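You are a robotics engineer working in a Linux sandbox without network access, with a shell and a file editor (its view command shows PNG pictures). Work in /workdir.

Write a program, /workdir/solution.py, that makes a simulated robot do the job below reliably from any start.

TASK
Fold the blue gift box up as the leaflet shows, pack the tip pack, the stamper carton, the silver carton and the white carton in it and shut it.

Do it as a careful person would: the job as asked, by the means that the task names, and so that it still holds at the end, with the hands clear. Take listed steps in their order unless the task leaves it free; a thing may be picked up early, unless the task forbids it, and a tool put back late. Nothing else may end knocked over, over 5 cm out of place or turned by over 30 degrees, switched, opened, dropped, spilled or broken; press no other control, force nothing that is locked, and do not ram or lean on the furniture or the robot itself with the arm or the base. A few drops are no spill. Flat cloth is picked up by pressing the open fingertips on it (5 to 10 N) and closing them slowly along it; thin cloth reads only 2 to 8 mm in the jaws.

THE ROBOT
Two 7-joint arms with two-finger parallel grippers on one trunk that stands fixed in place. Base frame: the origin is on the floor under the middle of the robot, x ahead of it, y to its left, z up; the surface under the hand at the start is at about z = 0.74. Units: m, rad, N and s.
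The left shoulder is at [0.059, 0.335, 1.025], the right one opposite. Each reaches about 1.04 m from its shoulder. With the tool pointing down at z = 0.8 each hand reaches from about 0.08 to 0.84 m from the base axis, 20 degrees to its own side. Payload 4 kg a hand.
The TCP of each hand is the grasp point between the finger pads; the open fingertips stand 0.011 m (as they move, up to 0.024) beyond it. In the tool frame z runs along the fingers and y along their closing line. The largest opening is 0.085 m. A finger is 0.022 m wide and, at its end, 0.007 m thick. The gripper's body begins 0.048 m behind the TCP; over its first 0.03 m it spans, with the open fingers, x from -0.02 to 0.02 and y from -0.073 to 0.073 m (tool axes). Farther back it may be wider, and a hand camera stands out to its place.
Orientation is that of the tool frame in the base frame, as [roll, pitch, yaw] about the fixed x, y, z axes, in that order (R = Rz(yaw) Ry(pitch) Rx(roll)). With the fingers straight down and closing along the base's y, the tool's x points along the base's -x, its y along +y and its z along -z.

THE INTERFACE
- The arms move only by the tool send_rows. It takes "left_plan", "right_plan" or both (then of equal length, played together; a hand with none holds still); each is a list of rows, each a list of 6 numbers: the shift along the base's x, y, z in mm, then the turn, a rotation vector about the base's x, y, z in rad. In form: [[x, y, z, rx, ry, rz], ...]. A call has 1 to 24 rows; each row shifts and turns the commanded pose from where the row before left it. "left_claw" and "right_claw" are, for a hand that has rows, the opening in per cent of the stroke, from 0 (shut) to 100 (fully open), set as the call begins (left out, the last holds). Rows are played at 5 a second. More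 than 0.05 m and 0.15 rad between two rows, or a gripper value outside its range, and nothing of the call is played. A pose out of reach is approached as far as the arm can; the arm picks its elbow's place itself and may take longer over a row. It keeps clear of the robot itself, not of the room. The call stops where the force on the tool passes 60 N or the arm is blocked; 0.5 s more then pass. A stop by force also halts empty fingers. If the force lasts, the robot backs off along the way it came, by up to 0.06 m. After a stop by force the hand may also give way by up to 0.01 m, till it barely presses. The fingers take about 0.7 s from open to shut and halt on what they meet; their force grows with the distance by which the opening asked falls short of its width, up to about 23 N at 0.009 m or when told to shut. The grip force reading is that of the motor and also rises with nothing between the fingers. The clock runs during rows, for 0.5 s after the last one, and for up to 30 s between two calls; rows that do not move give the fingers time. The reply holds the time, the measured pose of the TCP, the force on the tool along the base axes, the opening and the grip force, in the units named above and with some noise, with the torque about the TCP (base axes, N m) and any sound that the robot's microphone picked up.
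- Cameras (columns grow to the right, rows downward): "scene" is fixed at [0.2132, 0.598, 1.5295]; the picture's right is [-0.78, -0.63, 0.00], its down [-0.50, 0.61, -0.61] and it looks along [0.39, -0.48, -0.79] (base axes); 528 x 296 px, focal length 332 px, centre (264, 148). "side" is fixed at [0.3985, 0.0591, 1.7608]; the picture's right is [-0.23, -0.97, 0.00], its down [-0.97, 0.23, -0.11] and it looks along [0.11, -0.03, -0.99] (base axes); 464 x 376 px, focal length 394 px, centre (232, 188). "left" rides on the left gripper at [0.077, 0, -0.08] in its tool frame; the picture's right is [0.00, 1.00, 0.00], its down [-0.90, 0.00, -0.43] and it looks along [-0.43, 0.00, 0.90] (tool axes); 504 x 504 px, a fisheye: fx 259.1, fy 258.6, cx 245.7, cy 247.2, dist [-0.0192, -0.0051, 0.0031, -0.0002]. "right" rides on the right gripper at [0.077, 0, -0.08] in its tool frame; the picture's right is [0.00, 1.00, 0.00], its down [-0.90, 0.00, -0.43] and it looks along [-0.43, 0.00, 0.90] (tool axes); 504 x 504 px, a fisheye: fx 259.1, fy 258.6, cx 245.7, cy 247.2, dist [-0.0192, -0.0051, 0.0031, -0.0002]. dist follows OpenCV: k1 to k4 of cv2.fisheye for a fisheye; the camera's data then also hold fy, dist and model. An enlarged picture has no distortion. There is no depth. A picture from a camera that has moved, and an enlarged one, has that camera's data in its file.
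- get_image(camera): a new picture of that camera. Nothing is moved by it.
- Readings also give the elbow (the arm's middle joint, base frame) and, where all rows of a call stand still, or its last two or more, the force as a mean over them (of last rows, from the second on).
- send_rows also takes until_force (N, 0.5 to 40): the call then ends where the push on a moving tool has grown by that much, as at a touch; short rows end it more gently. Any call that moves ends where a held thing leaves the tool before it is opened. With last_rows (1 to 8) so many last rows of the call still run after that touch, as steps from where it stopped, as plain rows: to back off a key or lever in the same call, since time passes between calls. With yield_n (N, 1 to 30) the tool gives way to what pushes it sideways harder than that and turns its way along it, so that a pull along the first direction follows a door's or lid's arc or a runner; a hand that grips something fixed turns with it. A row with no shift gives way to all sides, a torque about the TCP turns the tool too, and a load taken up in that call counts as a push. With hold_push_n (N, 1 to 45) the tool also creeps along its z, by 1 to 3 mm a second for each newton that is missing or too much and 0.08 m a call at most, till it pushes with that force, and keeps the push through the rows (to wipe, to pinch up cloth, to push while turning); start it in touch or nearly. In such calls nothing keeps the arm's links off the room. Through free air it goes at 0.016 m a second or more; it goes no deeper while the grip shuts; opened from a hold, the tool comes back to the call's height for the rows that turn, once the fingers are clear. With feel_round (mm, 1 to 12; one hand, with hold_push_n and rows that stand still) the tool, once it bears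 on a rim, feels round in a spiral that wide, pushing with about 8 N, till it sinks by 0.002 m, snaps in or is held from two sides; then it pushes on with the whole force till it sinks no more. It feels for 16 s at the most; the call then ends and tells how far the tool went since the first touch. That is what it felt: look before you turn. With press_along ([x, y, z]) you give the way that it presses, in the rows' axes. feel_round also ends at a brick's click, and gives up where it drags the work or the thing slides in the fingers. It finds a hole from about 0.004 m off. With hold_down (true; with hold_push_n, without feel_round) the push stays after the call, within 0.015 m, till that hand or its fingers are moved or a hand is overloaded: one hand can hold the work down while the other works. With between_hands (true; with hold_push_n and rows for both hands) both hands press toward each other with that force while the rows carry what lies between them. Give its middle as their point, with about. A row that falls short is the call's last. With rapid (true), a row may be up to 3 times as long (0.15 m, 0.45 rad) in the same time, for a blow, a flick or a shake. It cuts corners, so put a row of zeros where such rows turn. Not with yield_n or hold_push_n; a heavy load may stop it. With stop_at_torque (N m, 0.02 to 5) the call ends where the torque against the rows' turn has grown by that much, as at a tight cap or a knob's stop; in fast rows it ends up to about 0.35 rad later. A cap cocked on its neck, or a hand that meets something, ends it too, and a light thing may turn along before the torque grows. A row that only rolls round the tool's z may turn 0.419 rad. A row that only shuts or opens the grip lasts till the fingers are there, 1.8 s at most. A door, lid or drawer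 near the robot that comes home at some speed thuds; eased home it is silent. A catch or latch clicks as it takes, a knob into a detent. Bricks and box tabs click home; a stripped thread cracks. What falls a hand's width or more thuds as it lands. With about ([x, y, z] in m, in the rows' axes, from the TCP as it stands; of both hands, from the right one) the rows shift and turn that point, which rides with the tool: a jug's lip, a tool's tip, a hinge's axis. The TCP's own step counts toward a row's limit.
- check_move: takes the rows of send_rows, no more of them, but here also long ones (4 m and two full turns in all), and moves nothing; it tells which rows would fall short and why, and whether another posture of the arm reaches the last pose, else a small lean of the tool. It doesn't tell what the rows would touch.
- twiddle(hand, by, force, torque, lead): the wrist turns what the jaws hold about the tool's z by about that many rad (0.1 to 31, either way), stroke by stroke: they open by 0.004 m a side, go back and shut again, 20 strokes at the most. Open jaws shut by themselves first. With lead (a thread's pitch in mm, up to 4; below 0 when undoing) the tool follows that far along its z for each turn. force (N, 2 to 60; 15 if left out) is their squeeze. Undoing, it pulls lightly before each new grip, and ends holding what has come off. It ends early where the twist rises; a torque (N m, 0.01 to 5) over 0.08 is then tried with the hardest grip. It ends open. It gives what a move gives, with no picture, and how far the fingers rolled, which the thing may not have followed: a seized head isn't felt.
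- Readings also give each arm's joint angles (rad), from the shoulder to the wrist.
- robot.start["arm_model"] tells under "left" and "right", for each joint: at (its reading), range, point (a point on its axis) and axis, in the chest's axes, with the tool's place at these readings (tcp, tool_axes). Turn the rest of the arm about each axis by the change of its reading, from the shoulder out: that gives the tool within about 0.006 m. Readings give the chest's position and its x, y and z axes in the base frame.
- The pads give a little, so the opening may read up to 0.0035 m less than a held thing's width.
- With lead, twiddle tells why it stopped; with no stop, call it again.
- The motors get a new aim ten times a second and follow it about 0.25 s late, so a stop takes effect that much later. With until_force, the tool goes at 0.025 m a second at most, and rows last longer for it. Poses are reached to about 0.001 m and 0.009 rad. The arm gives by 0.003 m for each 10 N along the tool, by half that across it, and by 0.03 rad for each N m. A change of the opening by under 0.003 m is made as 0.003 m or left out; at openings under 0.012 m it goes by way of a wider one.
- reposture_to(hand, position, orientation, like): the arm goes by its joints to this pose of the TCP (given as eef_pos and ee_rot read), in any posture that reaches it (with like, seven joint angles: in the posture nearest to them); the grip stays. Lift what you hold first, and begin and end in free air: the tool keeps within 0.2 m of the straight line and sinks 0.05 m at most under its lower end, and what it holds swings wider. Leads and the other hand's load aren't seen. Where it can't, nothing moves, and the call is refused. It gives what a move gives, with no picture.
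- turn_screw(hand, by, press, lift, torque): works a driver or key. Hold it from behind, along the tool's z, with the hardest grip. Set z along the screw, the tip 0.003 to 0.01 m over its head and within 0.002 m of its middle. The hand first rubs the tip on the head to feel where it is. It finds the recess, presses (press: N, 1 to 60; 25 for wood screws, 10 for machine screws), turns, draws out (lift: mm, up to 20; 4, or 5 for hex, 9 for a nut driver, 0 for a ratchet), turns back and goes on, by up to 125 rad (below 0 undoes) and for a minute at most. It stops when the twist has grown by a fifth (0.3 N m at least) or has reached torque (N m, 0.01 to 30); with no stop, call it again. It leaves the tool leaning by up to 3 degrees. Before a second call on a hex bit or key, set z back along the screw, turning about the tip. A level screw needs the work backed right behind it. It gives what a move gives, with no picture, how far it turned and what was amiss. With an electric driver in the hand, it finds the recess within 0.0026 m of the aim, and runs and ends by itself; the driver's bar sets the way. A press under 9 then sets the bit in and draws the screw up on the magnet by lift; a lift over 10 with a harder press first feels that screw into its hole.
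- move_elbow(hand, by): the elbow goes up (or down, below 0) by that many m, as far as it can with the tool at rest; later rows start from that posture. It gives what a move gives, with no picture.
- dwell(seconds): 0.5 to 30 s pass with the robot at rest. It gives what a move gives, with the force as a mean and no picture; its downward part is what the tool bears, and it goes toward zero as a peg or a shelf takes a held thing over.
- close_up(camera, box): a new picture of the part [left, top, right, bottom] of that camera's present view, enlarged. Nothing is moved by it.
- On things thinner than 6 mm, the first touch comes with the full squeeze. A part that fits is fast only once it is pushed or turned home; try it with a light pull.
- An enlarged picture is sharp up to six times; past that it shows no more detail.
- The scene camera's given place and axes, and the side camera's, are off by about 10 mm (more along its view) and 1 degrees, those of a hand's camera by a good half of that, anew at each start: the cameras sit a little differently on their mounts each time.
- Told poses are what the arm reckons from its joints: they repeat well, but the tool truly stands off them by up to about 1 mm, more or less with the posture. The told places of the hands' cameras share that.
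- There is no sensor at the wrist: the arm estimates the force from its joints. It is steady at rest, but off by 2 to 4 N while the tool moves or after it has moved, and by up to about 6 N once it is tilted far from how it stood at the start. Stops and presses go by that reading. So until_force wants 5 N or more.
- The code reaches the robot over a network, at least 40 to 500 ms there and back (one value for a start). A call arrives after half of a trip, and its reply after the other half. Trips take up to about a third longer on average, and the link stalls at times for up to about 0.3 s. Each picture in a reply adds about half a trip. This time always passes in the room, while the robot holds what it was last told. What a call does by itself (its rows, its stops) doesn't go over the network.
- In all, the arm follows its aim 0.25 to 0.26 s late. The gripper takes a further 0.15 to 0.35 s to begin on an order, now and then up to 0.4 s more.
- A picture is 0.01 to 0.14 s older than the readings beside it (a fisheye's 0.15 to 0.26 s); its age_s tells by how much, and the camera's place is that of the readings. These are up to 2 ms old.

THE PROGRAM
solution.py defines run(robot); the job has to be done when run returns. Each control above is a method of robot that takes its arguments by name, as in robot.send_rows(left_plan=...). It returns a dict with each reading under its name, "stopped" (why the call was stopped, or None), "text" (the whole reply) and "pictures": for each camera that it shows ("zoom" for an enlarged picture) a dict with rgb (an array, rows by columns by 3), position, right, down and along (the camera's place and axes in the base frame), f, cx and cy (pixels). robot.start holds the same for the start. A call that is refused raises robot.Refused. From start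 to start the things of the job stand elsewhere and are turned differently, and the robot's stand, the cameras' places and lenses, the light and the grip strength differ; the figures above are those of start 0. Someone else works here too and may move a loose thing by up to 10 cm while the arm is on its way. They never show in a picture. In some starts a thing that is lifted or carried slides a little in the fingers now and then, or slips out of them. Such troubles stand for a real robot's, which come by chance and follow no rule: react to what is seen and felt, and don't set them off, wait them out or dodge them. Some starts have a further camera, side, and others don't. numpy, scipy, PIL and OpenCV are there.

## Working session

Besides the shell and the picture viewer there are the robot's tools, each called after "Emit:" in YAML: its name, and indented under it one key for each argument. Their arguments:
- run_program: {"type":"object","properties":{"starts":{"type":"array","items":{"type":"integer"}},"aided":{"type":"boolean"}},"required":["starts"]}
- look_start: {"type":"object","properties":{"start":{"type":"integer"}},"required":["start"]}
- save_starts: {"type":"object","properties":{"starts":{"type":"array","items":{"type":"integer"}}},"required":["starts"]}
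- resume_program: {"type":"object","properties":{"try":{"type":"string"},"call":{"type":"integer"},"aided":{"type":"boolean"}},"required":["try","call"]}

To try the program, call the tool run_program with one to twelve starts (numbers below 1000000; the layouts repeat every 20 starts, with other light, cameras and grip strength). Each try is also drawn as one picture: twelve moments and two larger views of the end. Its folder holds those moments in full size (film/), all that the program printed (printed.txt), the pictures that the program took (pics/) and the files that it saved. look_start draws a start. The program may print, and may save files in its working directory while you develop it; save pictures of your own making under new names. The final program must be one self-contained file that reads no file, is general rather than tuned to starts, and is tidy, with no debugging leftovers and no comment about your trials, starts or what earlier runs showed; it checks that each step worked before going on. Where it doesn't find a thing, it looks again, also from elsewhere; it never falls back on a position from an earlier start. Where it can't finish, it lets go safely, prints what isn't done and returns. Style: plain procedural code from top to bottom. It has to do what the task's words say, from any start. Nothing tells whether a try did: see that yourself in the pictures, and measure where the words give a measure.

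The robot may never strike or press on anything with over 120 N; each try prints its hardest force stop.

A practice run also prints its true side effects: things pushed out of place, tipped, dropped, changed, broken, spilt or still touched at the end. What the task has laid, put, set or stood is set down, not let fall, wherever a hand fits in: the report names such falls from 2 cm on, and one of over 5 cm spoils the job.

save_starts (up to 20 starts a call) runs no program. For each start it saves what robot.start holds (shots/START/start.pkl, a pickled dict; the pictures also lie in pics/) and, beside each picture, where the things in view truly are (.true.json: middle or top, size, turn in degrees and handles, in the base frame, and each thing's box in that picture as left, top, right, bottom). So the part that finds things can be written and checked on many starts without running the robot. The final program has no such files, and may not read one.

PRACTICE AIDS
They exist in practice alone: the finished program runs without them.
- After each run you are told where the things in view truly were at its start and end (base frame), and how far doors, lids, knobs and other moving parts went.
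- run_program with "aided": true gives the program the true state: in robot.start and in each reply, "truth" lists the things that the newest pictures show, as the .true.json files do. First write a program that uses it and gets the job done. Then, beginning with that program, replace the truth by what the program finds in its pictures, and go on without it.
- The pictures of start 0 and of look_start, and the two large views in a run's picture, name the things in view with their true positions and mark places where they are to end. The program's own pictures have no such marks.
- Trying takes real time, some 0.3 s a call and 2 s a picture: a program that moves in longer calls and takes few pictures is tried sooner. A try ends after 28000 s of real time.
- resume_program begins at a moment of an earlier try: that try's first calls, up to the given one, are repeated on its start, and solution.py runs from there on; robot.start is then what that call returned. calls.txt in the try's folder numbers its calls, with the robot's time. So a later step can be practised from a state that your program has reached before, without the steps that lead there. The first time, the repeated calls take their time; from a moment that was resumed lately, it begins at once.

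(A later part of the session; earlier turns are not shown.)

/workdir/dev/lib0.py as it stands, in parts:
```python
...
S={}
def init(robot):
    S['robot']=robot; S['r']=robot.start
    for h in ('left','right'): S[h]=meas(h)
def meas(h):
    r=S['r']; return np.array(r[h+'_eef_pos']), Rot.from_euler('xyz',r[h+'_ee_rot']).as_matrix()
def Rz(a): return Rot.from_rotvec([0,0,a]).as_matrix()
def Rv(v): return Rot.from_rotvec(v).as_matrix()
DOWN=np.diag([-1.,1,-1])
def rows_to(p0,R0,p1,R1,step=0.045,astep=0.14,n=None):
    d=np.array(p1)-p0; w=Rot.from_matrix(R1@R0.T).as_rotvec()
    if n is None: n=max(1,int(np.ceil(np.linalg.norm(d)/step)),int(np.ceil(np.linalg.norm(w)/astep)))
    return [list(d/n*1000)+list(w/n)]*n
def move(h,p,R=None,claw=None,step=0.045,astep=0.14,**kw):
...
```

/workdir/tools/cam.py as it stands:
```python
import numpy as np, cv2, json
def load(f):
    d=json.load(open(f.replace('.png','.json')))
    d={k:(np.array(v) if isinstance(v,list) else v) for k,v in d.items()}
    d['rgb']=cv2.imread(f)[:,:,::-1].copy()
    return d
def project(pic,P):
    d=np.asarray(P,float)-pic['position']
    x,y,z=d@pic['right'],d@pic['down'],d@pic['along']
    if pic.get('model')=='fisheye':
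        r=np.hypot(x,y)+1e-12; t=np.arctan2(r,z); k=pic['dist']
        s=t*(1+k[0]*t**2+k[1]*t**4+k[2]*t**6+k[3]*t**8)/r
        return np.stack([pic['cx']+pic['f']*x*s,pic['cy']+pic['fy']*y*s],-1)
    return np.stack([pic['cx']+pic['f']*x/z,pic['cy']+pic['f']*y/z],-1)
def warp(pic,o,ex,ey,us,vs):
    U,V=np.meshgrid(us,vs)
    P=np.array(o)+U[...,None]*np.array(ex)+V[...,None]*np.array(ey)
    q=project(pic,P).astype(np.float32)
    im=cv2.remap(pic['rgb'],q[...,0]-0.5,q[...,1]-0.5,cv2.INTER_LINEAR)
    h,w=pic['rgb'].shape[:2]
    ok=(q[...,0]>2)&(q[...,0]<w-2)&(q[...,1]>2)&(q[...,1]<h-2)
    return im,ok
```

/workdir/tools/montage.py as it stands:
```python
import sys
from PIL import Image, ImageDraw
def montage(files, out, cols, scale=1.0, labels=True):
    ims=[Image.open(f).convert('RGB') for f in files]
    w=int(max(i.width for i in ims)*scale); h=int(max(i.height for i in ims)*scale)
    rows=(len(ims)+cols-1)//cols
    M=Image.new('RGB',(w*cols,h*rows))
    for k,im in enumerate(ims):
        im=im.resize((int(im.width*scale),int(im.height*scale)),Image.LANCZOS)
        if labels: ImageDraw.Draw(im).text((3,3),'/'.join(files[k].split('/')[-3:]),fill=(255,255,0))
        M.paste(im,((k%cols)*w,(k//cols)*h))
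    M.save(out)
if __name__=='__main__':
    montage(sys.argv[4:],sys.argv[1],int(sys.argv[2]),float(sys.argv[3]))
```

View /workdir/view/a.png

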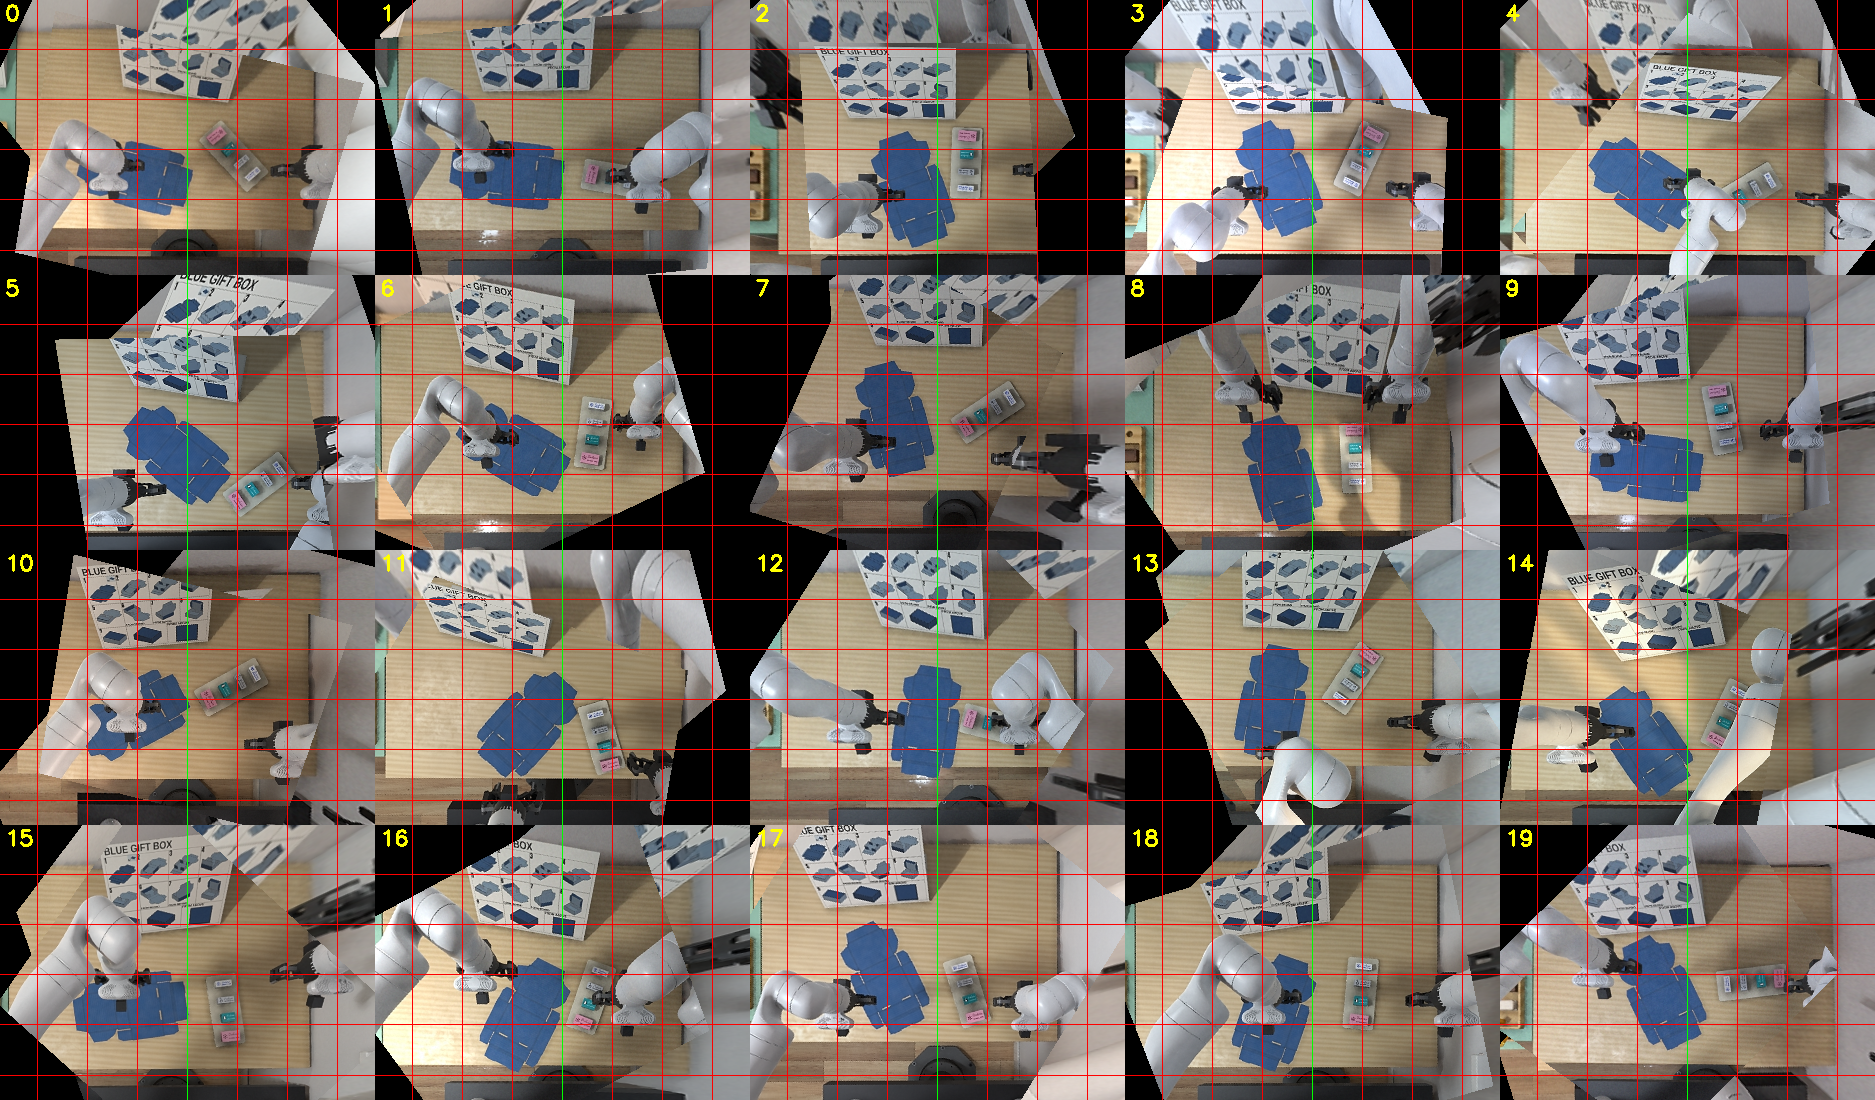

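```bash
cd /workdir
cat >> dev/lib0.py <<'E'
B={}
def things():
    return {t['name'].replace('blue gift box ',''):t for t in S['r'].get('truth',[])}
def box_from_truth():
    th=things(); b=th['blue gift box']
    B['c']=np.array(b['centre'][:2]+[0.74]); B['R']=Rz(np.radians(b['yaw']))
def W(p): return B['c']+B['R']@(np.array(p,float)/1000)
def Lc(p): return B['R'].T@(np.array(p)-B['c'])*1000
TIP=0.024
def tip(h,cmd=False):
    p,R=S[h] if cmd else meas(h); return Lc(p+R[:,2]*TIP)
def ori(yaw,lean=(0,0,0)):
    """tool down, tool x along box angle yaw (deg); then leaned by rotvec (deg, box axes)"""
    return B['R']@Rv(np.radians(lean))@Rz(np.radians(yaw-180))@DOWN
def mt(h,p,R=None,**kw):
    if R is None: R=S[h][1]
    return move(h,W(p)-R[:,2]*TIP,R,**kw)
def path(h,pts,**kw):
    p0,R0=S[h]; rows=[]
    for q in pts:
        q,R=q if isinstance(q,tuple) else (q,R0)
        p=W(q)-R[:,2]*TIP
        rows+=rows_to(p0,R0,p,R); p0,R0=p,R
    while rows:
        S['r']=S['robot'].send_rows(**{h+'_plan':[[float(x) for x in r] for r in rows[:24]]},**kw); rows=rows[24:]
        if S['r']['stopped']:
            print('stopped',S['r']['stopped']); S[h]=meas(h); return
    S[h]=(p0,R0)
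def st(tag='',hs=('left','right')):
    r=S['r']; th=things()
    s=' '.join(f"{h[0]}:{np.round(tip(h),1)} F{np.round(B['R'].T@r[h+'_wrist_force'],1)}" for h in hs)
    ab=lambda n:''.join(w[0] for w in n.split()) if n not in('lid','lid flap') else n.replace(' ','')
    a=' '.join(f"{ab(n)}={t['now']:.0f}" for n,t in th.items() if 'now' in t and abs(t['now'])>=1)
    b=th.get('blue gift box')
    print(f"{r['time_s']:.0f}s {tag} {s} | {a}", '' if b is None else f"box {np.round(Lc(b['centre']),0)} {b['yaw']:.0f} t{b['tilt']}")
def look(cam='scene'):
    S['r']=S['robot'].get_image(camera=cam)
def zoom(cam,p,half):
    pic=S['robot'].start['pictures'][cam] if cam in S['robot'].start.get('pictures',{}) else CAMS[cam]
    d=W(p)-pic['position']; z=d@pic['along']
    x=pic['cx']+pic['f']*(d@pic['right'])/z; y=pic['cy']+pic['f']*(d@pic['down'])/z; k=pic['f']*half/1000/z
    h,w=pic['rgb'].shape[:2]
    S['r']=S['robot'].close_up(camera=cam,box=[int(max(0,x-k*w/h)),int(max(0,y-k)),int(min(w,x+k*w/h)),int(min(h,y+k))])
E
cat > dev/e2.py <<'E'
def run(robot):
    init(robot); box_from_truth(); st()
    RL=ori(-90,(0,-25,0)); RR=ori(0)
    RR=ori(-90)
    mt('left',[-40,0,60],RL,claw=0)
    mt('left',[-40,0,10]); st('pre')
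    mt('left',[-40,0,-5],until_force=6); print(S['r']['text']); st('touch')
    S['r']=robot.send_rows(left_plan=[[0]*6]*8,hold_push_n=20,hold_down=True); print(S['r']['text'][:300]); st('hold')
    mt('right',[143,0,60],RR,claw=0); mt('right',[143,0,6]); st('pre')
    mt('right',[143,0,-5],until_force=6); st('touch')
    z=tip('right')[2]
    mt('right',[143,0,z+0.8]); st('up')
    mt('right',[130,0,z+0.8],until_force=5,step=0.002); st('edge'); zoom('scene',[60,0,20],110)
    u=tip('right')[0]; r=u-7-81.5; print('r',r)
    for a0 in (0,15,30):
        path('right',[[81.5+7+r*np.cos(a),0,z+0.8+r*np.sin(a)] for a in np.radians(np.linspace(a0,a0+15,6)[1:])]); zoom('scene',[60,0,20],110); st(f'arc{a0+15}')
    mt('right',[143,0,80]); zoom('scene',[60,0,20],110); st('released')
E
cat dev/lib0.py dev/e2.py > solution.py
```

```text
(no output)
```

Emit:
run_program:
  starts: [3]
  aided: true

```text
start 3: the program crashed; ended at 15 s after 10 calls; force stops 0; side effects: gift box is still touched; gift box right side is still touched; picture: runs/004_start3/film.png
truly, at the start (base frame, m): blue gift box middle [0.437, 0.119, 0.741], turned -67.0 degrees; tip pack middle [0.661, -0.232, 0.756], turned 62.0 degrees; blue gift box inside top [0.439, 0.12, 0.743], turned -67.0 degrees; stamper carton middle [0.595, -0.202, 0.76], turned 65.0 degrees; silver carton middle [0.533, -0.173, 0.759], turned 63.0 degrees; white carton middle [0.475, -0.146, 0.759], turned 64.0 degrees; blue gift box back wall middle [0.521, 0.154, 0.741], turned to -0.0 degrees (shut 90.0, open 0.0); blue gift box left back ear middle [0.48, 0.251, 0.741], turned to 0.0 degrees (shut 90.0, open 0.0); blue gift box left lid wing middle [0.566, 0.275, 0.741], turned to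 0.0 degrees (shut 90.0, open 0.0); blue gift box lid middle [0.6, 0.186, 0.741], turned to -0.0 degrees (shut 90.0, open 0.0); cream parts board middle [0.566, -0.188, 0.744], turned 65.0 degrees; blue gift box left side middle [0.397, 0.217, 0.741], turned to -0.0 degrees (shut 90.0, open 0.0); blue gift box right back ear middle [0.561, 0.056, 0.741], turned to 0.0 degrees (shut 90.0, open 0.0); blue gift box right lid wing middle [0.639, 0.1, 0.741], turned to 0.0 degrees (shut 90.0, open 0.0); blue gift box lid flap middle [0.675, 0.217, 0.741], turned to -0.0 degrees (shut 90.0, open 0.0); blue gift box right side middle [0.478, 0.021, 0.741], turned to -0.0 degrees (shut 90.0, open 0.0)
truly, at the end (base frame, m): blue gift box middle [0.438, 0.118, 0.741], turned -67.0 degrees; tip pack middle [0.661, -0.232, 0.756], turned 62.0 degrees; blue gift box inside top [0.439, 0.118, 0.743], turned -67.0 degrees; stamper carton middle [0.595, -0.202, 0.76], turned 65.0 degrees; silver carton middle [0.533, -0.173, 0.759], turned 63.0 degrees; white carton middle [0.475, -0.146, 0.759], turned 64.0 degrees; blue gift box right side middle [0.478, 0.02, 0.742], turned to 0.1 degrees (shut 90.0, open 0.0); blue gift box left side middle [0.397, 0.215, 0.741], turned to 0.1 degrees (shut 90.0, open 0.0); blue gift box right back ear middle [0.562, 0.055, 0.742], turned to 0.0 degrees (shut 90.0, open 0.0); blue gift box right front ear middle [0.393, -0.015, 0.742], turned to -0.0 degrees (shut 90.0, open 0.0); blue gift box front wall middle [0.354, 0.083, 0.742], turned to 0.0 degrees (shut 90.0, open 0.0); blue gift box back wall middle [0.522, 0.152, 0.741], turned to 0.0 degrees (shut 90.0, open 0.0); blue gift box left back ear middle [0.481, 0.25, 0.741], turned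 to 0.0 degrees (shut 90.0, open 0.0); blue gift box left front ear middle [0.312, 0.18, 0.742], turned to 0.0 degrees (shut 90.0, open 0.0); blue gift box wall top middle [0.329, 0.072, 0.742], turned to -0.0 degrees (shut 90.0, open 0.0); blue gift box inner wall middle [0.304, 0.062, 0.742], turned to -0.0 degrees (shut 90.0, open 0.0)
truly, parts that move: blue gift box back wall turns from 90 (shut) to 0 (open) degrees: -0 at the start, -0 to -0 on the way, 0 at the end; blue gift box left back ear turns from 90 (shut) to 0 (open) degrees: 0 at the start, 0 to 0 on the way, 0 at the end; blue gift box left lid wing turns from 90 (shut) to 0 (open) degrees: 0 at the start, 0 to 0 on the way, 0 at the end; blue gift box lid turns from 90 (shut) to 0 (open) degrees: -0 at the start, -0 to -0 on the way, -0 at the end; blue gift box left side turns from 90 (shut) to 0 (open) degrees: -0 at the start, -0 to 0.1 on the way, 0.1 at the end; blue gift box right back ear turns from 90 (shut) to 0 (open) degrees: 0 at the start, 0 to 0 on the way, 0 at the end; blue gift box right lid wing turns from 90 (shut) to 0 (open) degrees: 0 at the start, 0 to 0 on the way, 0 at the end; blue gift box lid flap turns from 90 (shut) to 0 (open) degrees: -0 at the start, -0 to -0 on the way, -0 at the end
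right_finger_gap: 0.0851
right_grasp_force: 0.1
right_joint angles: [-0.476, 0.6, -0.969, 1.529, 0.508, 1.281, 2.585]
right_elbow: [0.2639, -0.4438, 1.3749]
left joints allow a turn about the tool's z of: [1.92, -6.283]
chest position: [-0.0001, -0.0001, 1.0249]
chest axes: [[1.0, 0.0, 0.0], [0.0, 1.0, 0.0], [0.0, 0.0, 1.0]]
stopped in row 1 (left hand): the force on the tool changed by as much as was asked; the commanded pose now lies on the row's line, as far along as the tool got
4s touch l:[-40.    0.3   4.4] F[-1.3 -1.4  2.9] r:[398.2 -82.  214.6] F[0.3 0.4 0.2] |  box [0. 0. 1.] -67 t0
time_s: 6.2
left_eef_pos: [0.4183, 0.1643, 0.7653]
left_ee_rot: [-2.707, 0.0, -2.742]
left_wrist_force: [-5.3, 8.6, 19.9]
left_mean force: [-4.47, 6.97, 16.07]
left_still pressing with: 20
left_wrist_torque: [0.0, -0.27, 0.06]
left_finger_gap: 0.0
left_grasp_force: 26.5
left_joint angles: [-0.211, 0
6s hold l:[-38.9   0.5   3.5] F[-10.   -1.5  19.9] r:[398.1 -82.3 214.8] F[0.4 0.5 0.3] |  box [1. 1. 1.] -67 t0
10s pre l:[-38.5   0.5   3.5] F[-8.  -2.5 17.4] r:[144.3  -0.5   5.9] F[ 0.6 -1.9  2.2] |  box [1. 1. 1.] -67 t0
stopped stopped in row 1 (right hand): the force on the tool changed by as much as was asked; the commanded pose now lies on the row's line, as far along as the tool got
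11s touch l:[-38.5   0.5   3.6] F[-7.3 -1.7 16.9] r:[144.1  -0.2  -0.1] F[ 0.9 -0.9  2.6] |  box [1. 1. 1.] -67 t0
13s up l:[-38.4   0.6   3.6] F[-7.4 -1.8 17.2] r:[142.5   0.5   0.1] F[ 1.2 -0.7  1.7] |  box [1. 1. 1.] -67 t0
stopped stopped in row 7 (right hand): the force on the tool changed by as much as was asked; the commanded pose now lies on the row's line, as far along as the tool got
15s edge l:[-38.4   0.6   3.6] F[-7.7 -2.  19.3] r:[136.6   0.2   0.1] F[ 2.4 -0.3  1.1] |  box [1. 1. 1.] -67 t0
Traceback (most recent call last):
  File "solution.py", line 85, in run
    u=tip('right')[0]; r=u-7-81.5; print('r',r)
      ~~~^^^^^^^^^
  File "solution.py", line 39, in tip
    p,R=S[h] if cmd else meas(h); return Lc(p+R[:,2]*TIP)
                         ~~~~^^^
  File "solution.py", line 9, in meas
    r=S['r']; return np.array(r[h+'_eef_pos']), Rot.from_euler('xyz',r[h+'_ee_rot']).as_matrix()
                              ~^^^^^^^^^^^^^^
KeyError: 'right_eef_pos'
```

```bash
cd /workdir; python3 - <<'E'
s=open('dev/lib0.py').read()
s=s.replace("S['r']=S['robot'].get_image(camera=cam)","S['r']={**S['r'],**S['robot'].get_image(camera=cam)}")
s=s.replace("S['r']=S['robot'].close_up(camera=cam,box=[int(max(0,x-k*w/h)),int(max(0,y-k)),int(min(w,x+k*w/h)),int(min(h,y+k))])","S['r']={**S['r'],**S['robot'].close_up(camera=cam,box=[int(max(0,x-k*w/h)),int(max(0,y-k)),int(min(w,x+k*w/h)),int(min(h,y+k))])}")
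s=s.replace("print('stopped',S['r']['stopped'])","print('stopped',S['r']['stopped'][:70])")
open('dev/lib0.py','w').write(s)
s=open('dev/e2.py').read()
s=s.replace("print(S['r']['text']); ","").replace("print(S['r']['text'][:300]); ","").replace("hold_down=True","hold_down=True,press_along=[0,0,-1]")
open('dev/e2.py','w').write(s)
E
cat dev/lib0.py dev/e2.py > solution.py
```

```text
(no output)
```

Emit:
run_program:
  starts: [3]
  aided: true

```text
start 3: the program ran to its end; ended at 21 s after 18 calls; force stops 0; side effects: gift box is still touched; picture: runs/005_start3/film.png
truly, at the start (base frame, m): blue gift box middle [0.437, 0.119, 0.741], turned -67.0 degrees; tip pack middle [0.661, -0.232, 0.756], turned 62.0 degrees; blue gift box inside top [0.439, 0.12, 0.743], turned -67.0 degrees; stamper carton middle [0.595, -0.202, 0.76], turned 65.0 degrees; silver carton middle [0.533, -0.173, 0.759], turned 63.0 degrees; white carton middle [0.475, -0.146, 0.759], turned 64.0 degrees; blue gift box back wall middle [0.521, 0.154, 0.741], turned to -0.0 degrees (shut 90.0, open 0.0); blue gift box left back ear middle [0.48, 0.251, 0.741], turned to 0.0 degrees (shut 90.0, open 0.0); blue gift box left lid wing middle [0.566, 0.275, 0.741], turned to 0.0 degrees (shut 90.0, open 0.0); blue gift box lid middle [0.6, 0.186, 0.741], turned to -0.0 degrees (shut 90.0, open 0.0); cream parts board middle [0.566, -0.188, 0.744], turned 65.0 degrees; blue gift box left side middle [0.397, 0.217, 0.741], turned to -0.0 degrees (shut 90.0, open 0.0); blue gift box right back ear middle [0.561, 0.056, 0.741], turned to 0.0 degrees (shut 90.0, open 0.0); blue gift box right lid wing middle [0.639, 0.1, 0.741], turned to 0.0 degrees (shut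 90.0, open 0.0); blue gift box lid flap middle [0.675, 0.217, 0.741], turned to -0.0 degrees (shut 90.0, open 0.0); blue gift box right side middle [0.478, 0.021, 0.741], turned to -0.0 degrees (shut 90.0, open 0.0)
truly, at the end (base frame, m): blue gift box middle [0.437, 0.119, 0.741], turned -67.0 degrees; tip pack middle [0.661, -0.232, 0.756], turned 62.0 degrees; blue gift box inside top [0.439, 0.119, 0.743], turned -67.0 degrees; stamper carton middle [0.595, -0.202, 0.76], turned 65.0 degrees; silver carton middle [0.533, -0.173, 0.759], turned 63.0 degrees; white carton middle [0.475, -0.146, 0.759], turned 64.0 degrees; blue gift box left side middle [0.397, 0.216, 0.741], turned to 0.1 degrees (shut 90.0, open 0.0); blue gift box front wall middle [0.353, 0.084, 0.742], turned to 0.0 degrees (shut 90.0, open 0.0); blue gift box back wall middle [0.521, 0.153, 0.741], turned to 0.1 degrees (shut 90.0, open 0.0); blue gift box left back ear middle [0.48, 0.251, 0.741], turned to 0.1 degrees (shut 90.0, open 0.0); blue gift box right side middle [0.478, 0.021, 0.741], turned to 0.0 degrees (shut 90.0, open 0.0); blue gift box left front ear middle [0.311, 0.181, 0.742], turned to 0.0 degrees (shut 90.0, open 0.0); blue gift box wall top middle [0.328, 0.073, 0.742], turned to -0.0 degrees (shut 90.0, open 0.0); blue gift box right back ear middle [0.561, 0.056, 0.742], turned to 0.1 degrees (shut 90.0, open 0.0); blue gift box right front ear middle [0.392, -0.014, 0.742], turned to 0.0 degrees (shut 90.0, open 0.0); blue gift box inner wall middle [0.303, 0.063, 0.742], turned to -0.0 degrees (shut 90.0, open 0.0)
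truly, parts that move: blue gift box back wall turns from 90 (shut) to 0 (open) degrees: -0 at the start, -0 to 0.1 on the way, 0.1 at the end; blue gift box left back ear turns from 90 (shut) to 0 (open) degrees: 0 at the start, 0 to 0.1 on the way, 0.1 at the end; blue gift box left lid wing turns from 90 (shut) to 0 (open) degrees: 0 at the start, 0 to 0 on the way, 0 at the end; blue gift box lid turns from 90 (shut) to 0 (open) degrees: -0 at the start, -0 to -0 on the way, -0 at the end; blue gift box left side turns from 90 (shut) to 0 (open) degrees: -0 at the start, -0 to 0.1 on the way, 0.1 at the end; blue gift box right back ear turns from 90 (shut) to 0 (open) degrees: 0 at the start, 0 to 0.1 on the way, 0.1 at the end; blue gift box right lid wing turns from 90 (shut) to 0 (open) degrees: 0 at the start, 0 to 0 on the way, 0 at the end; blue gift box lid flap turns from 90 (shut) to 0 (open) degrees: -0 at the start, -0 to -0 on the way, -0 at the end
0s  l:[-49.8  94.7 211.7] F[0. 0. 0.] r:[398.2 -82.  214.6] F[0. 0. 0.] |  box [0. 0. 1.] -67 t0
3s pre l:[-39.5  -0.1   9.9] F[-0.4 -2.2 -0.2] r:[398.2 -82.  214.6] F[ 0.1  0.6 -0.2] |  box [0. 0. 1.] -67 t0
stopped stopped in row 1 (left hand): the force on the tool changed by as much
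4s touch l:[-40.3  -0.    4.6] F[-1.3 -1.1  2.1] r:[398.2 -82.  214.6] F[0.3 0.4 0.1] |  box [0. 0. 1.] -67 t0
6s hold l:[-40.1   0.1   3.4] F[-4.9 -2.7 18.9] r:[398.2 -82.3 214.7] F[0.5 0.2 0. ] |  box [0. 0. 1.] -67 t0
11s pre l:[-40.1   0.1   3.3] F[-5.5 -3.  21.3] r:[143.5   0.4   6.7] F[ 1.4 -1.8  1.7] |  box [0. 0. 1.] -67 t0
stopped stopped in row 1 (right hand): the force on the tool changed by as muc
12s touch l:[-40.    0.2   3.3] F[-5.4 -2.9 21.1] r:[142.8  -0.2  -0.1] F[ 0.7 -1.5  2.7] |  box [0. 0. 1.] -67 t0
13s up l:[-40.    0.2   3.3] F[-5.4 -3.2 21.3] r:[142.9  -0.    0. ] F[ 1.1 -1.2  2.3] |  box [0. 0. 1.] -67 t0
15s edge l:[-39.9   0.2   3.3] F[-5.2 -2.9 21.5] r:[131.9   1.2   2.4] F[ 2.5 -1.7  5.1] |  box [0. 0. 1.] -67 t0
r 43.39479895133249
16s arc15 l:[-39.9   0.2   3.3] F[-5.1 -3.  20.9] r:[130.8   0.7  12.4] F[ 0.9 -1.9  0.9] |  box [0. 0. 1.] -67 t0
18s arc30 l:[-39.9   0.2   3.3] F[-5.2 -3.  21.4] r:[126.1   0.4  22.6] F[ 1.5 -1.6  1.6] |  box [0. 0. 1.] -67 t0
20s arc45 l:[-39.9   0.2   3.3] F[-5.3 -3.  21.3] r:[118.9   0.6  31. ] F[ 1.2 -1.4  1.2] |  box [0. 0. 1.] -67 t0
21s released l:[-39.9   0.2   3.3] F[-5.4 -2.8 21.6] r:[143.3  -0.3  80.1] F[ 0.4 -0.4  0.4] |  box [0. 0. 1.] -67 t0
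```

```bash
cd /workdir; cat > dev/e3.py <<'E'
def run(robot):
    init(robot)
    # right camera looks level along +y at the left hand
    Rr=Rv([0,0,np.pi/2])@Rv([0,-np.pi/2+0.445,0])@DOWN
    Rr=Rv([np.pi/2-0.445,0,0])@Rz(np.pi/2)@DOWN
    cam=np.array([0.45,-0.22,0.92])
    move('left',[0.45,0.10,0.96],DOWN)
    move('right',cam-Rr@[0.077,0,-0.08],Rr)
    for yaw,claw in ((0,100),(np.pi/2,100),(np.pi/2,50),(np.pi/2,0),(0,0)):
        move('left',[0.45,0.08,0.92],Rz(yaw)@DOWN,claw=claw)
        S['r']=robot.dwell(seconds=1)
        print(meas('left')[0],S['r']['left_ee_rot'],S['r']['left_finger_gap'])
        robot.get_image(camera='right')
        robot.close_up(camera='right',box=[150,200,340,390])
        robot.close_up(camera='right',box=[200,200,290,290])
E
cat dev/lib0.py dev/e3.py > solution.py
```

```text
(no output)
```

Emit:
run_program:
  starts: [3]

```text
start 3: the program ran to its end; ended at 24 s after 27 calls; force stops 0; side effects: none; picture: runs/006_start3/film.png
truly, at the start (base frame, m): blue gift box middle [0.437, 0.119, 0.741], turned -67.0 degrees; tip pack middle [0.661, -0.232, 0.756], turned 62.0 degrees; blue gift box inside top [0.439, 0.12, 0.743], turned -67.0 degrees; stamper carton middle [0.595, -0.202, 0.76], turned 65.0 degrees; silver carton middle [0.533, -0.173, 0.759], turned 63.0 degrees; white carton middle [0.475, -0.146, 0.759], turned 64.0 degrees; blue gift box back wall middle [0.521, 0.154, 0.741], turned to -0.0 degrees (shut 90.0, open 0.0); blue gift box left back ear middle [0.48, 0.251, 0.741], turned to 0.0 degrees (shut 90.0, open 0.0); blue gift box left lid wing middle [0.566, 0.275, 0.741], turned to 0.0 degrees (shut 90.0, open 0.0); blue gift box lid middle [0.6, 0.186, 0.741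], turned to -0.0 degrees (shut 90.0, open 0.0); cream parts board middle [0.566, -0.188, 0.744], turned 65.0 degrees; blue gift box left side middle [0.397, 0.217, 0.741], turned to -0.0 degrees (shut 90.0, open 0.0); blue gift box right back ear middle [0.561, 0.056, 0.741], turned to 0.0 degrees (shut 90.0, open 0.0); blue gift box right lid wing middle [0.639, 0.1, 0.741], turned to 0.0 degrees (shut 90.0, open 0.0); blue gift box lid flap middle [0.675, 0.217, 0.741], turned to -0.0 degrees (shut 90.0, open 0.0); blue gift box right side middle [0.478, 0.021, 0.741], turned to -0.0 degrees (shut 90.0, open 0.0)
truly, at the end (base frame, m): blue gift box middle [0.437, 0.119, 0.741], turned -67.0 degrees; tip pack middle [0.661, -0.232, 0.756], turned 62.0 degrees; blue gift box inside top [0.439, 0.12, 0.743], turned -67.0 degrees; stamper carton middle [0.595, -0.202, 0.76], turned 65.0 degrees; silver carton middle [0.533, -0.173, 0.759], turned 63.0 degrees; white carton middle [0.475, -0.146, 0.759], turned 64.0 degrees; blue gift box right side middle [0.478, 0.021, 0.741], turned to -0.0 degrees (shut 90.0, open 0.0); blue gift box front wall middle [0.353, 0.084, 0.741], turned to -0.0 degrees (shut 90.0, open 0.0); blue gift box back wall middle [0.521, 0.154, 0.741], turned to -0.0 degrees (shut 90.0, open 0.0); blue gift box right front ear middle [0.392, -0.014, 0.741], turned to -0.0 degrees (shut 90.0, open 0.0); blue gift box right back ear middle [0.561, 0.056, 0.741], turned to 0.0 degrees (shut 90.0, open 0.0); blue gift box wall top middle [0.328, 0.074, 0.741], turned to -0.0 degrees (shut 90.0, open 0.0); blue gift box inner wall middle [0.303, 0.063, 0.741], turned to 0.0 degrees (shut 90.0, open 0.0); blue gift box left side middle [0.397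, 0.217, 0.741], turned to -0.0 degrees (shut 90.0, open 0.0); cream parts board middle [0.566, -0.188, 0.744], turned 65.0 degrees; blue gift box left front ear middle [0.311, 0.181, 0.741], turned to -0.0 degrees (shut 90.0, open 0.0)
truly, parts that move: blue gift box back wall turns from 90 (shut) to 0 (open) degrees: -0 at the start, -0 to -0 on the way, -0 at the end; blue gift box left back ear turns from 90 (shut) to 0 (open) degrees: 0 at the start, 0 to 0 on the way, 0 at the end; blue gift box left lid wing turns from 90 (shut) to 0 (open) degrees: 0 at the start, 0 to 0 on the way, 0 at the end; blue gift box lid turns from 90 (shut) to 0 (open) degrees: -0 at the start, -0 to -0 on the way, -0 at the end; blue gift box left side turns from 90 (shut) to 0 (open) degrees: -0 at the start, -0 to -0 on the way, -0 at the end; blue gift box right back ear turns from 90 (shut) to 0 (open) degrees: 0 at the start, 0 to 0 on the way, 0 at the end; blue gift box right lid wing turns from 90 (shut) to 0 (open) degrees: 0 at the start, 0 to 0 on the way, 0 at the end; blue gift box lid flap turns from 90 (shut) to 0 (open) degrees: -0 at the start, -0 to -0 on the way, -0 at the end
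stopped stopped in row 5 (right hand): the arm was blocked (upper arm on somet
[0.4496 0.0791 0.9203] [-3.142, 0.002, 3.142] 0.0851
[0.4501 0.0795 0.9201] [-3.14, 0.0, -1.571] 0.0851
[0.4501 0.0795 0.9201] [-3.14, 0.0, -1.571] 0.0428
[0.45   0.0795 0.9201] [-3.141, 0.0, -1.571] 0.0
[0.4496 0.079  0.9202] [-3.14, 0.0, -3.14] 0.0
```

```bash
cd /workdir; ls runs/006_start3/pics/*png | tr '\n' ' '; python3 tools/montage.py view/a.png 3 1 $(ls runs/006_start3/pics/*png | tail -n +5 | head -6)
```

```text
runs/006_start3/pics/000_left.png runs/006_start3/pics/000_right.png runs/006_start3/pics/000_scene.png runs/006_start3/pics/000_side.png runs/006_start3/pics/006_right.png runs/006_start3/pics/007_zoom.png runs/006_start3/pics/008_zoom.png runs/006_start3/pics/011_right.png runs/006_start3/pics/013_zoom.png runs/006_start3/pics/014_zoom.png runs/006_start3/pics/017_right.png runs/006_start3/pics/018_zoom.png runs/006_start3/pics/019_zoom.png runs/006_start3/pics/023_right.png runs/006_start3/pics/024_zoom.png runs/006_start3/pics/025_zoom.png runs/006_start3/pics/029_right.png runs/006_start3/pics/030_zoom.png runs/006_start3/pics/031_zoom.png 
```

View /workdir/view/a.png

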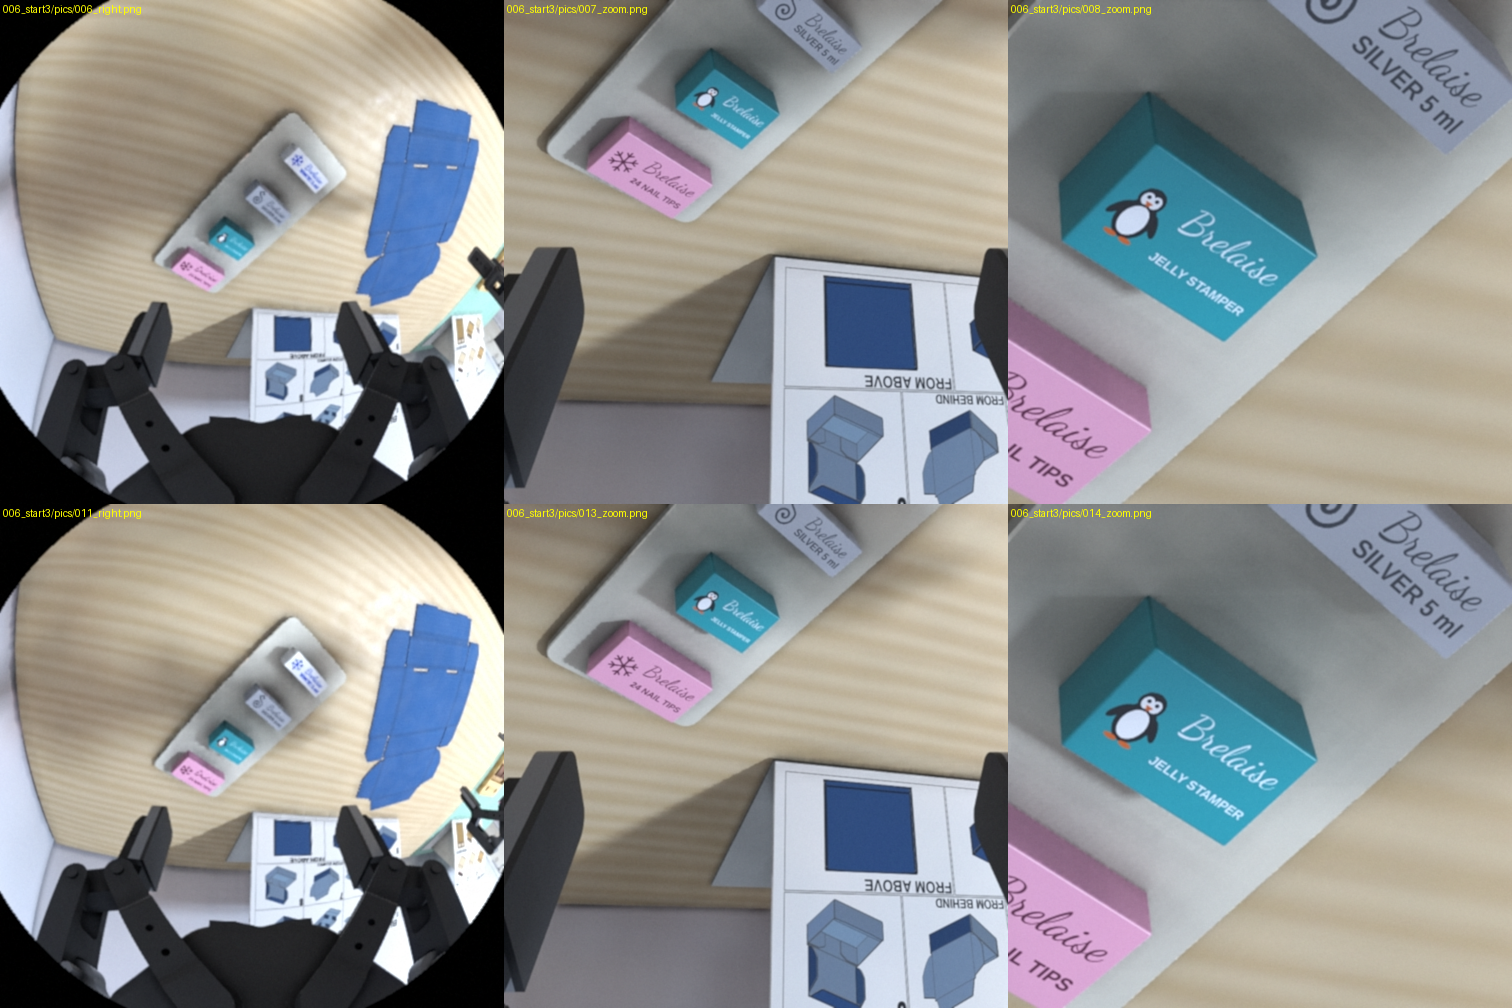

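View /workdir/runs/006_start3/film.png

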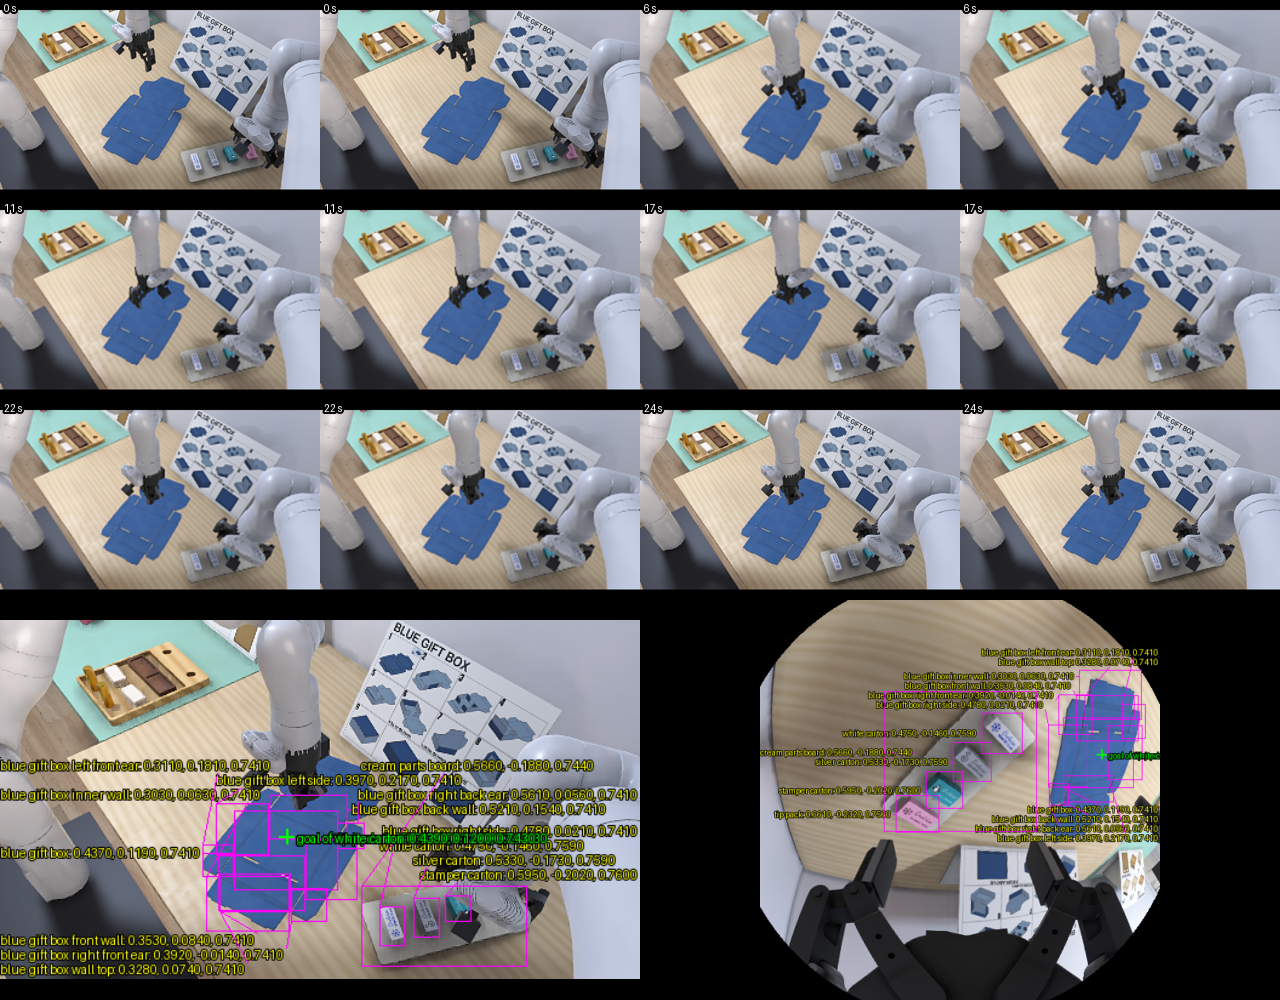

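```bash
cd /workdir; python3 - <<'E'
import pickle,numpy as np
np.set_printoptions(precision=2,suppress=True)
for s in range(20):
    d=pickle.load(open(f'shots/{s}/start.pkl','rb'))
    print(s,d['pictures']['scene']['position'],d['pictures']['side']['position'],d['left_elbow'],d['right_elbow'])
E
cat runs/006_start3/calls.txt | head -5
```

```text
0 [0.21 0.6  1.53] [0.4  0.06 1.76] [0.2379, 0.3671, 1.4038] [0.2479, -0.4788, 1.3709]
1 [0.27 1.05 1.7 ] [0.29 0.   1.82] [0.226, 0.352, 1.4109] [0.171, -0.36, 1.4299]
2 [ 0.02 -0.41  1.57] [ 0.48 -0.08  1.78] [0.213, 0.341, 1.4171] [0.2319, -0.456, 1.388]
3 [ 0.12 -0.39  1.57] [ 0.68 -0.    1.72] [0.2671, 0.381, 1.3879] [0.2639, -0.4438, 1.3749]
4 [-0.08 -0.48  1.85] [0.74 0.38 2.03] [0.295, 0.2909, 1.3721] [0.2401, -0.4539, 1.3851]
5 [0.24 0.53 1.5 ] [ 0.43 -0.37  1.76] [0.157, 0.2193, 1.419] [0.1269, -0.3199, 1.4399]
6 [ 0.03 -0.34  1.44] [ 0.16 -0.09  2.03] [0.169, 0.34, 1.431] [0.2321, -0.424, 1.3971]
7 [0.57 0.64 1.45] [ 0.51 -0.14  1.71] [0.2842, 0.3431, 1.381] [0.2461, -0.459, 1.3799]
8 [0.14 0.67 1.33] [ 0.15 -0.08  1.67] [0.281, 0.328, 1.3829] [0.248, -0.4038, 1.394]
9 [0.28 0.75 1.36] [ 0.22 -0.08  1.73] [0.1829, 0.326, 1.4271] [0.1718, -0.4288, 1.418]
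10 [0.88 0.49 1.65] [0.4  0.06 1.79] [0.2711, 0.36, 1.3878] [0.1889, -0.4151, 1.4162]
11 [ 0.05 -0.23  1.66] [0.83 0.04 1.79] [0.1851, 0.3239, 1.4269] [0.2429, -0.4241, 1.392]
12 [0.61 0.7  1.34] [ 0.32 -0.29  1.73] [0.216, 0.273, 1.4111] [0.2301, -0.5242, 1.3571]
13 [0.34 0.92 1.65] [0.49 0.24 1.72] [0.176, 0.337, 1.4288] [0.262, -0.391, 1.3888]
14 [0.16 0.66 1.36] [ 0.41 -0.28  1.68] [0.2291, 0.3341, 1.4101] [0.2582, -0.2132, 1.377]
15 [0.25 0.83 1.36] [0.3  0.17 1.77] [0.2669, 0.4448, 1.373] [0.2409, -0.4092, 1.396]
16 [0.35 0.79 1.32] [0.31 0.   1.73] [0.266, 0.382, 1.388] [0.1949, -0.3509, 1.4229]
17 [0.16 1.07 1.6 ] [ 0.46 -0.04  1.82] [0.2208, 0.3749, 1.411] [0.229, -0.4139, 1.4011]
18 [0.31 0.73 1.36] [ 0.33 -0.02  1.77] [0.209, 0.299, 1.4169] [0.156, -0.4269, 1.423]
19 [0.9  0.39 1.55] [ 0.33 -0.2   1.76] [0.2759, 0.3139, 1.385] [0.209, -0.2689, 1.4141]
1 1.4 s send_rows
2 3.6 s send_rows
3 4.4 s send_rows
4 6.0 s dwell
5 6.1 s get_image
```

```bash
cd /workdir
cat > dev/e3.py <<'E'
def run(robot):
    init(robot)
    Rr=Rv([-np.pi/2+0.445,0,0])@Rz(-np.pi/2)@DOWN
    cam=np.array([0.45,0.22,0.92])
    move('right',[0.45,-0.12,0.96],DOWN)
    move('left',cam-Rr@[0.077,0,-0.08],Rr)
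    for yaw,claw in ((0,100),(np.pi/2,100),(np.pi/2,50),(np.pi/2,0),(0,0)):
        move('right',[0.45,-0.05,0.92],Rz(yaw)@DOWN,claw=claw)
        S['r']=robot.dwell(seconds=1)
        print(meas('right')[0],S['r']['right_ee_rot'],S['r']['right_finger_gap'])
        robot.get_image(camera='left')
        robot.close_up(camera='left',box=[130,50,360,280])
        robot.close_up(camera='left',box=[200,200,290,290])
E
cat dev/lib0.py dev/e3.py > solution.py
```

```text
(no output)
```

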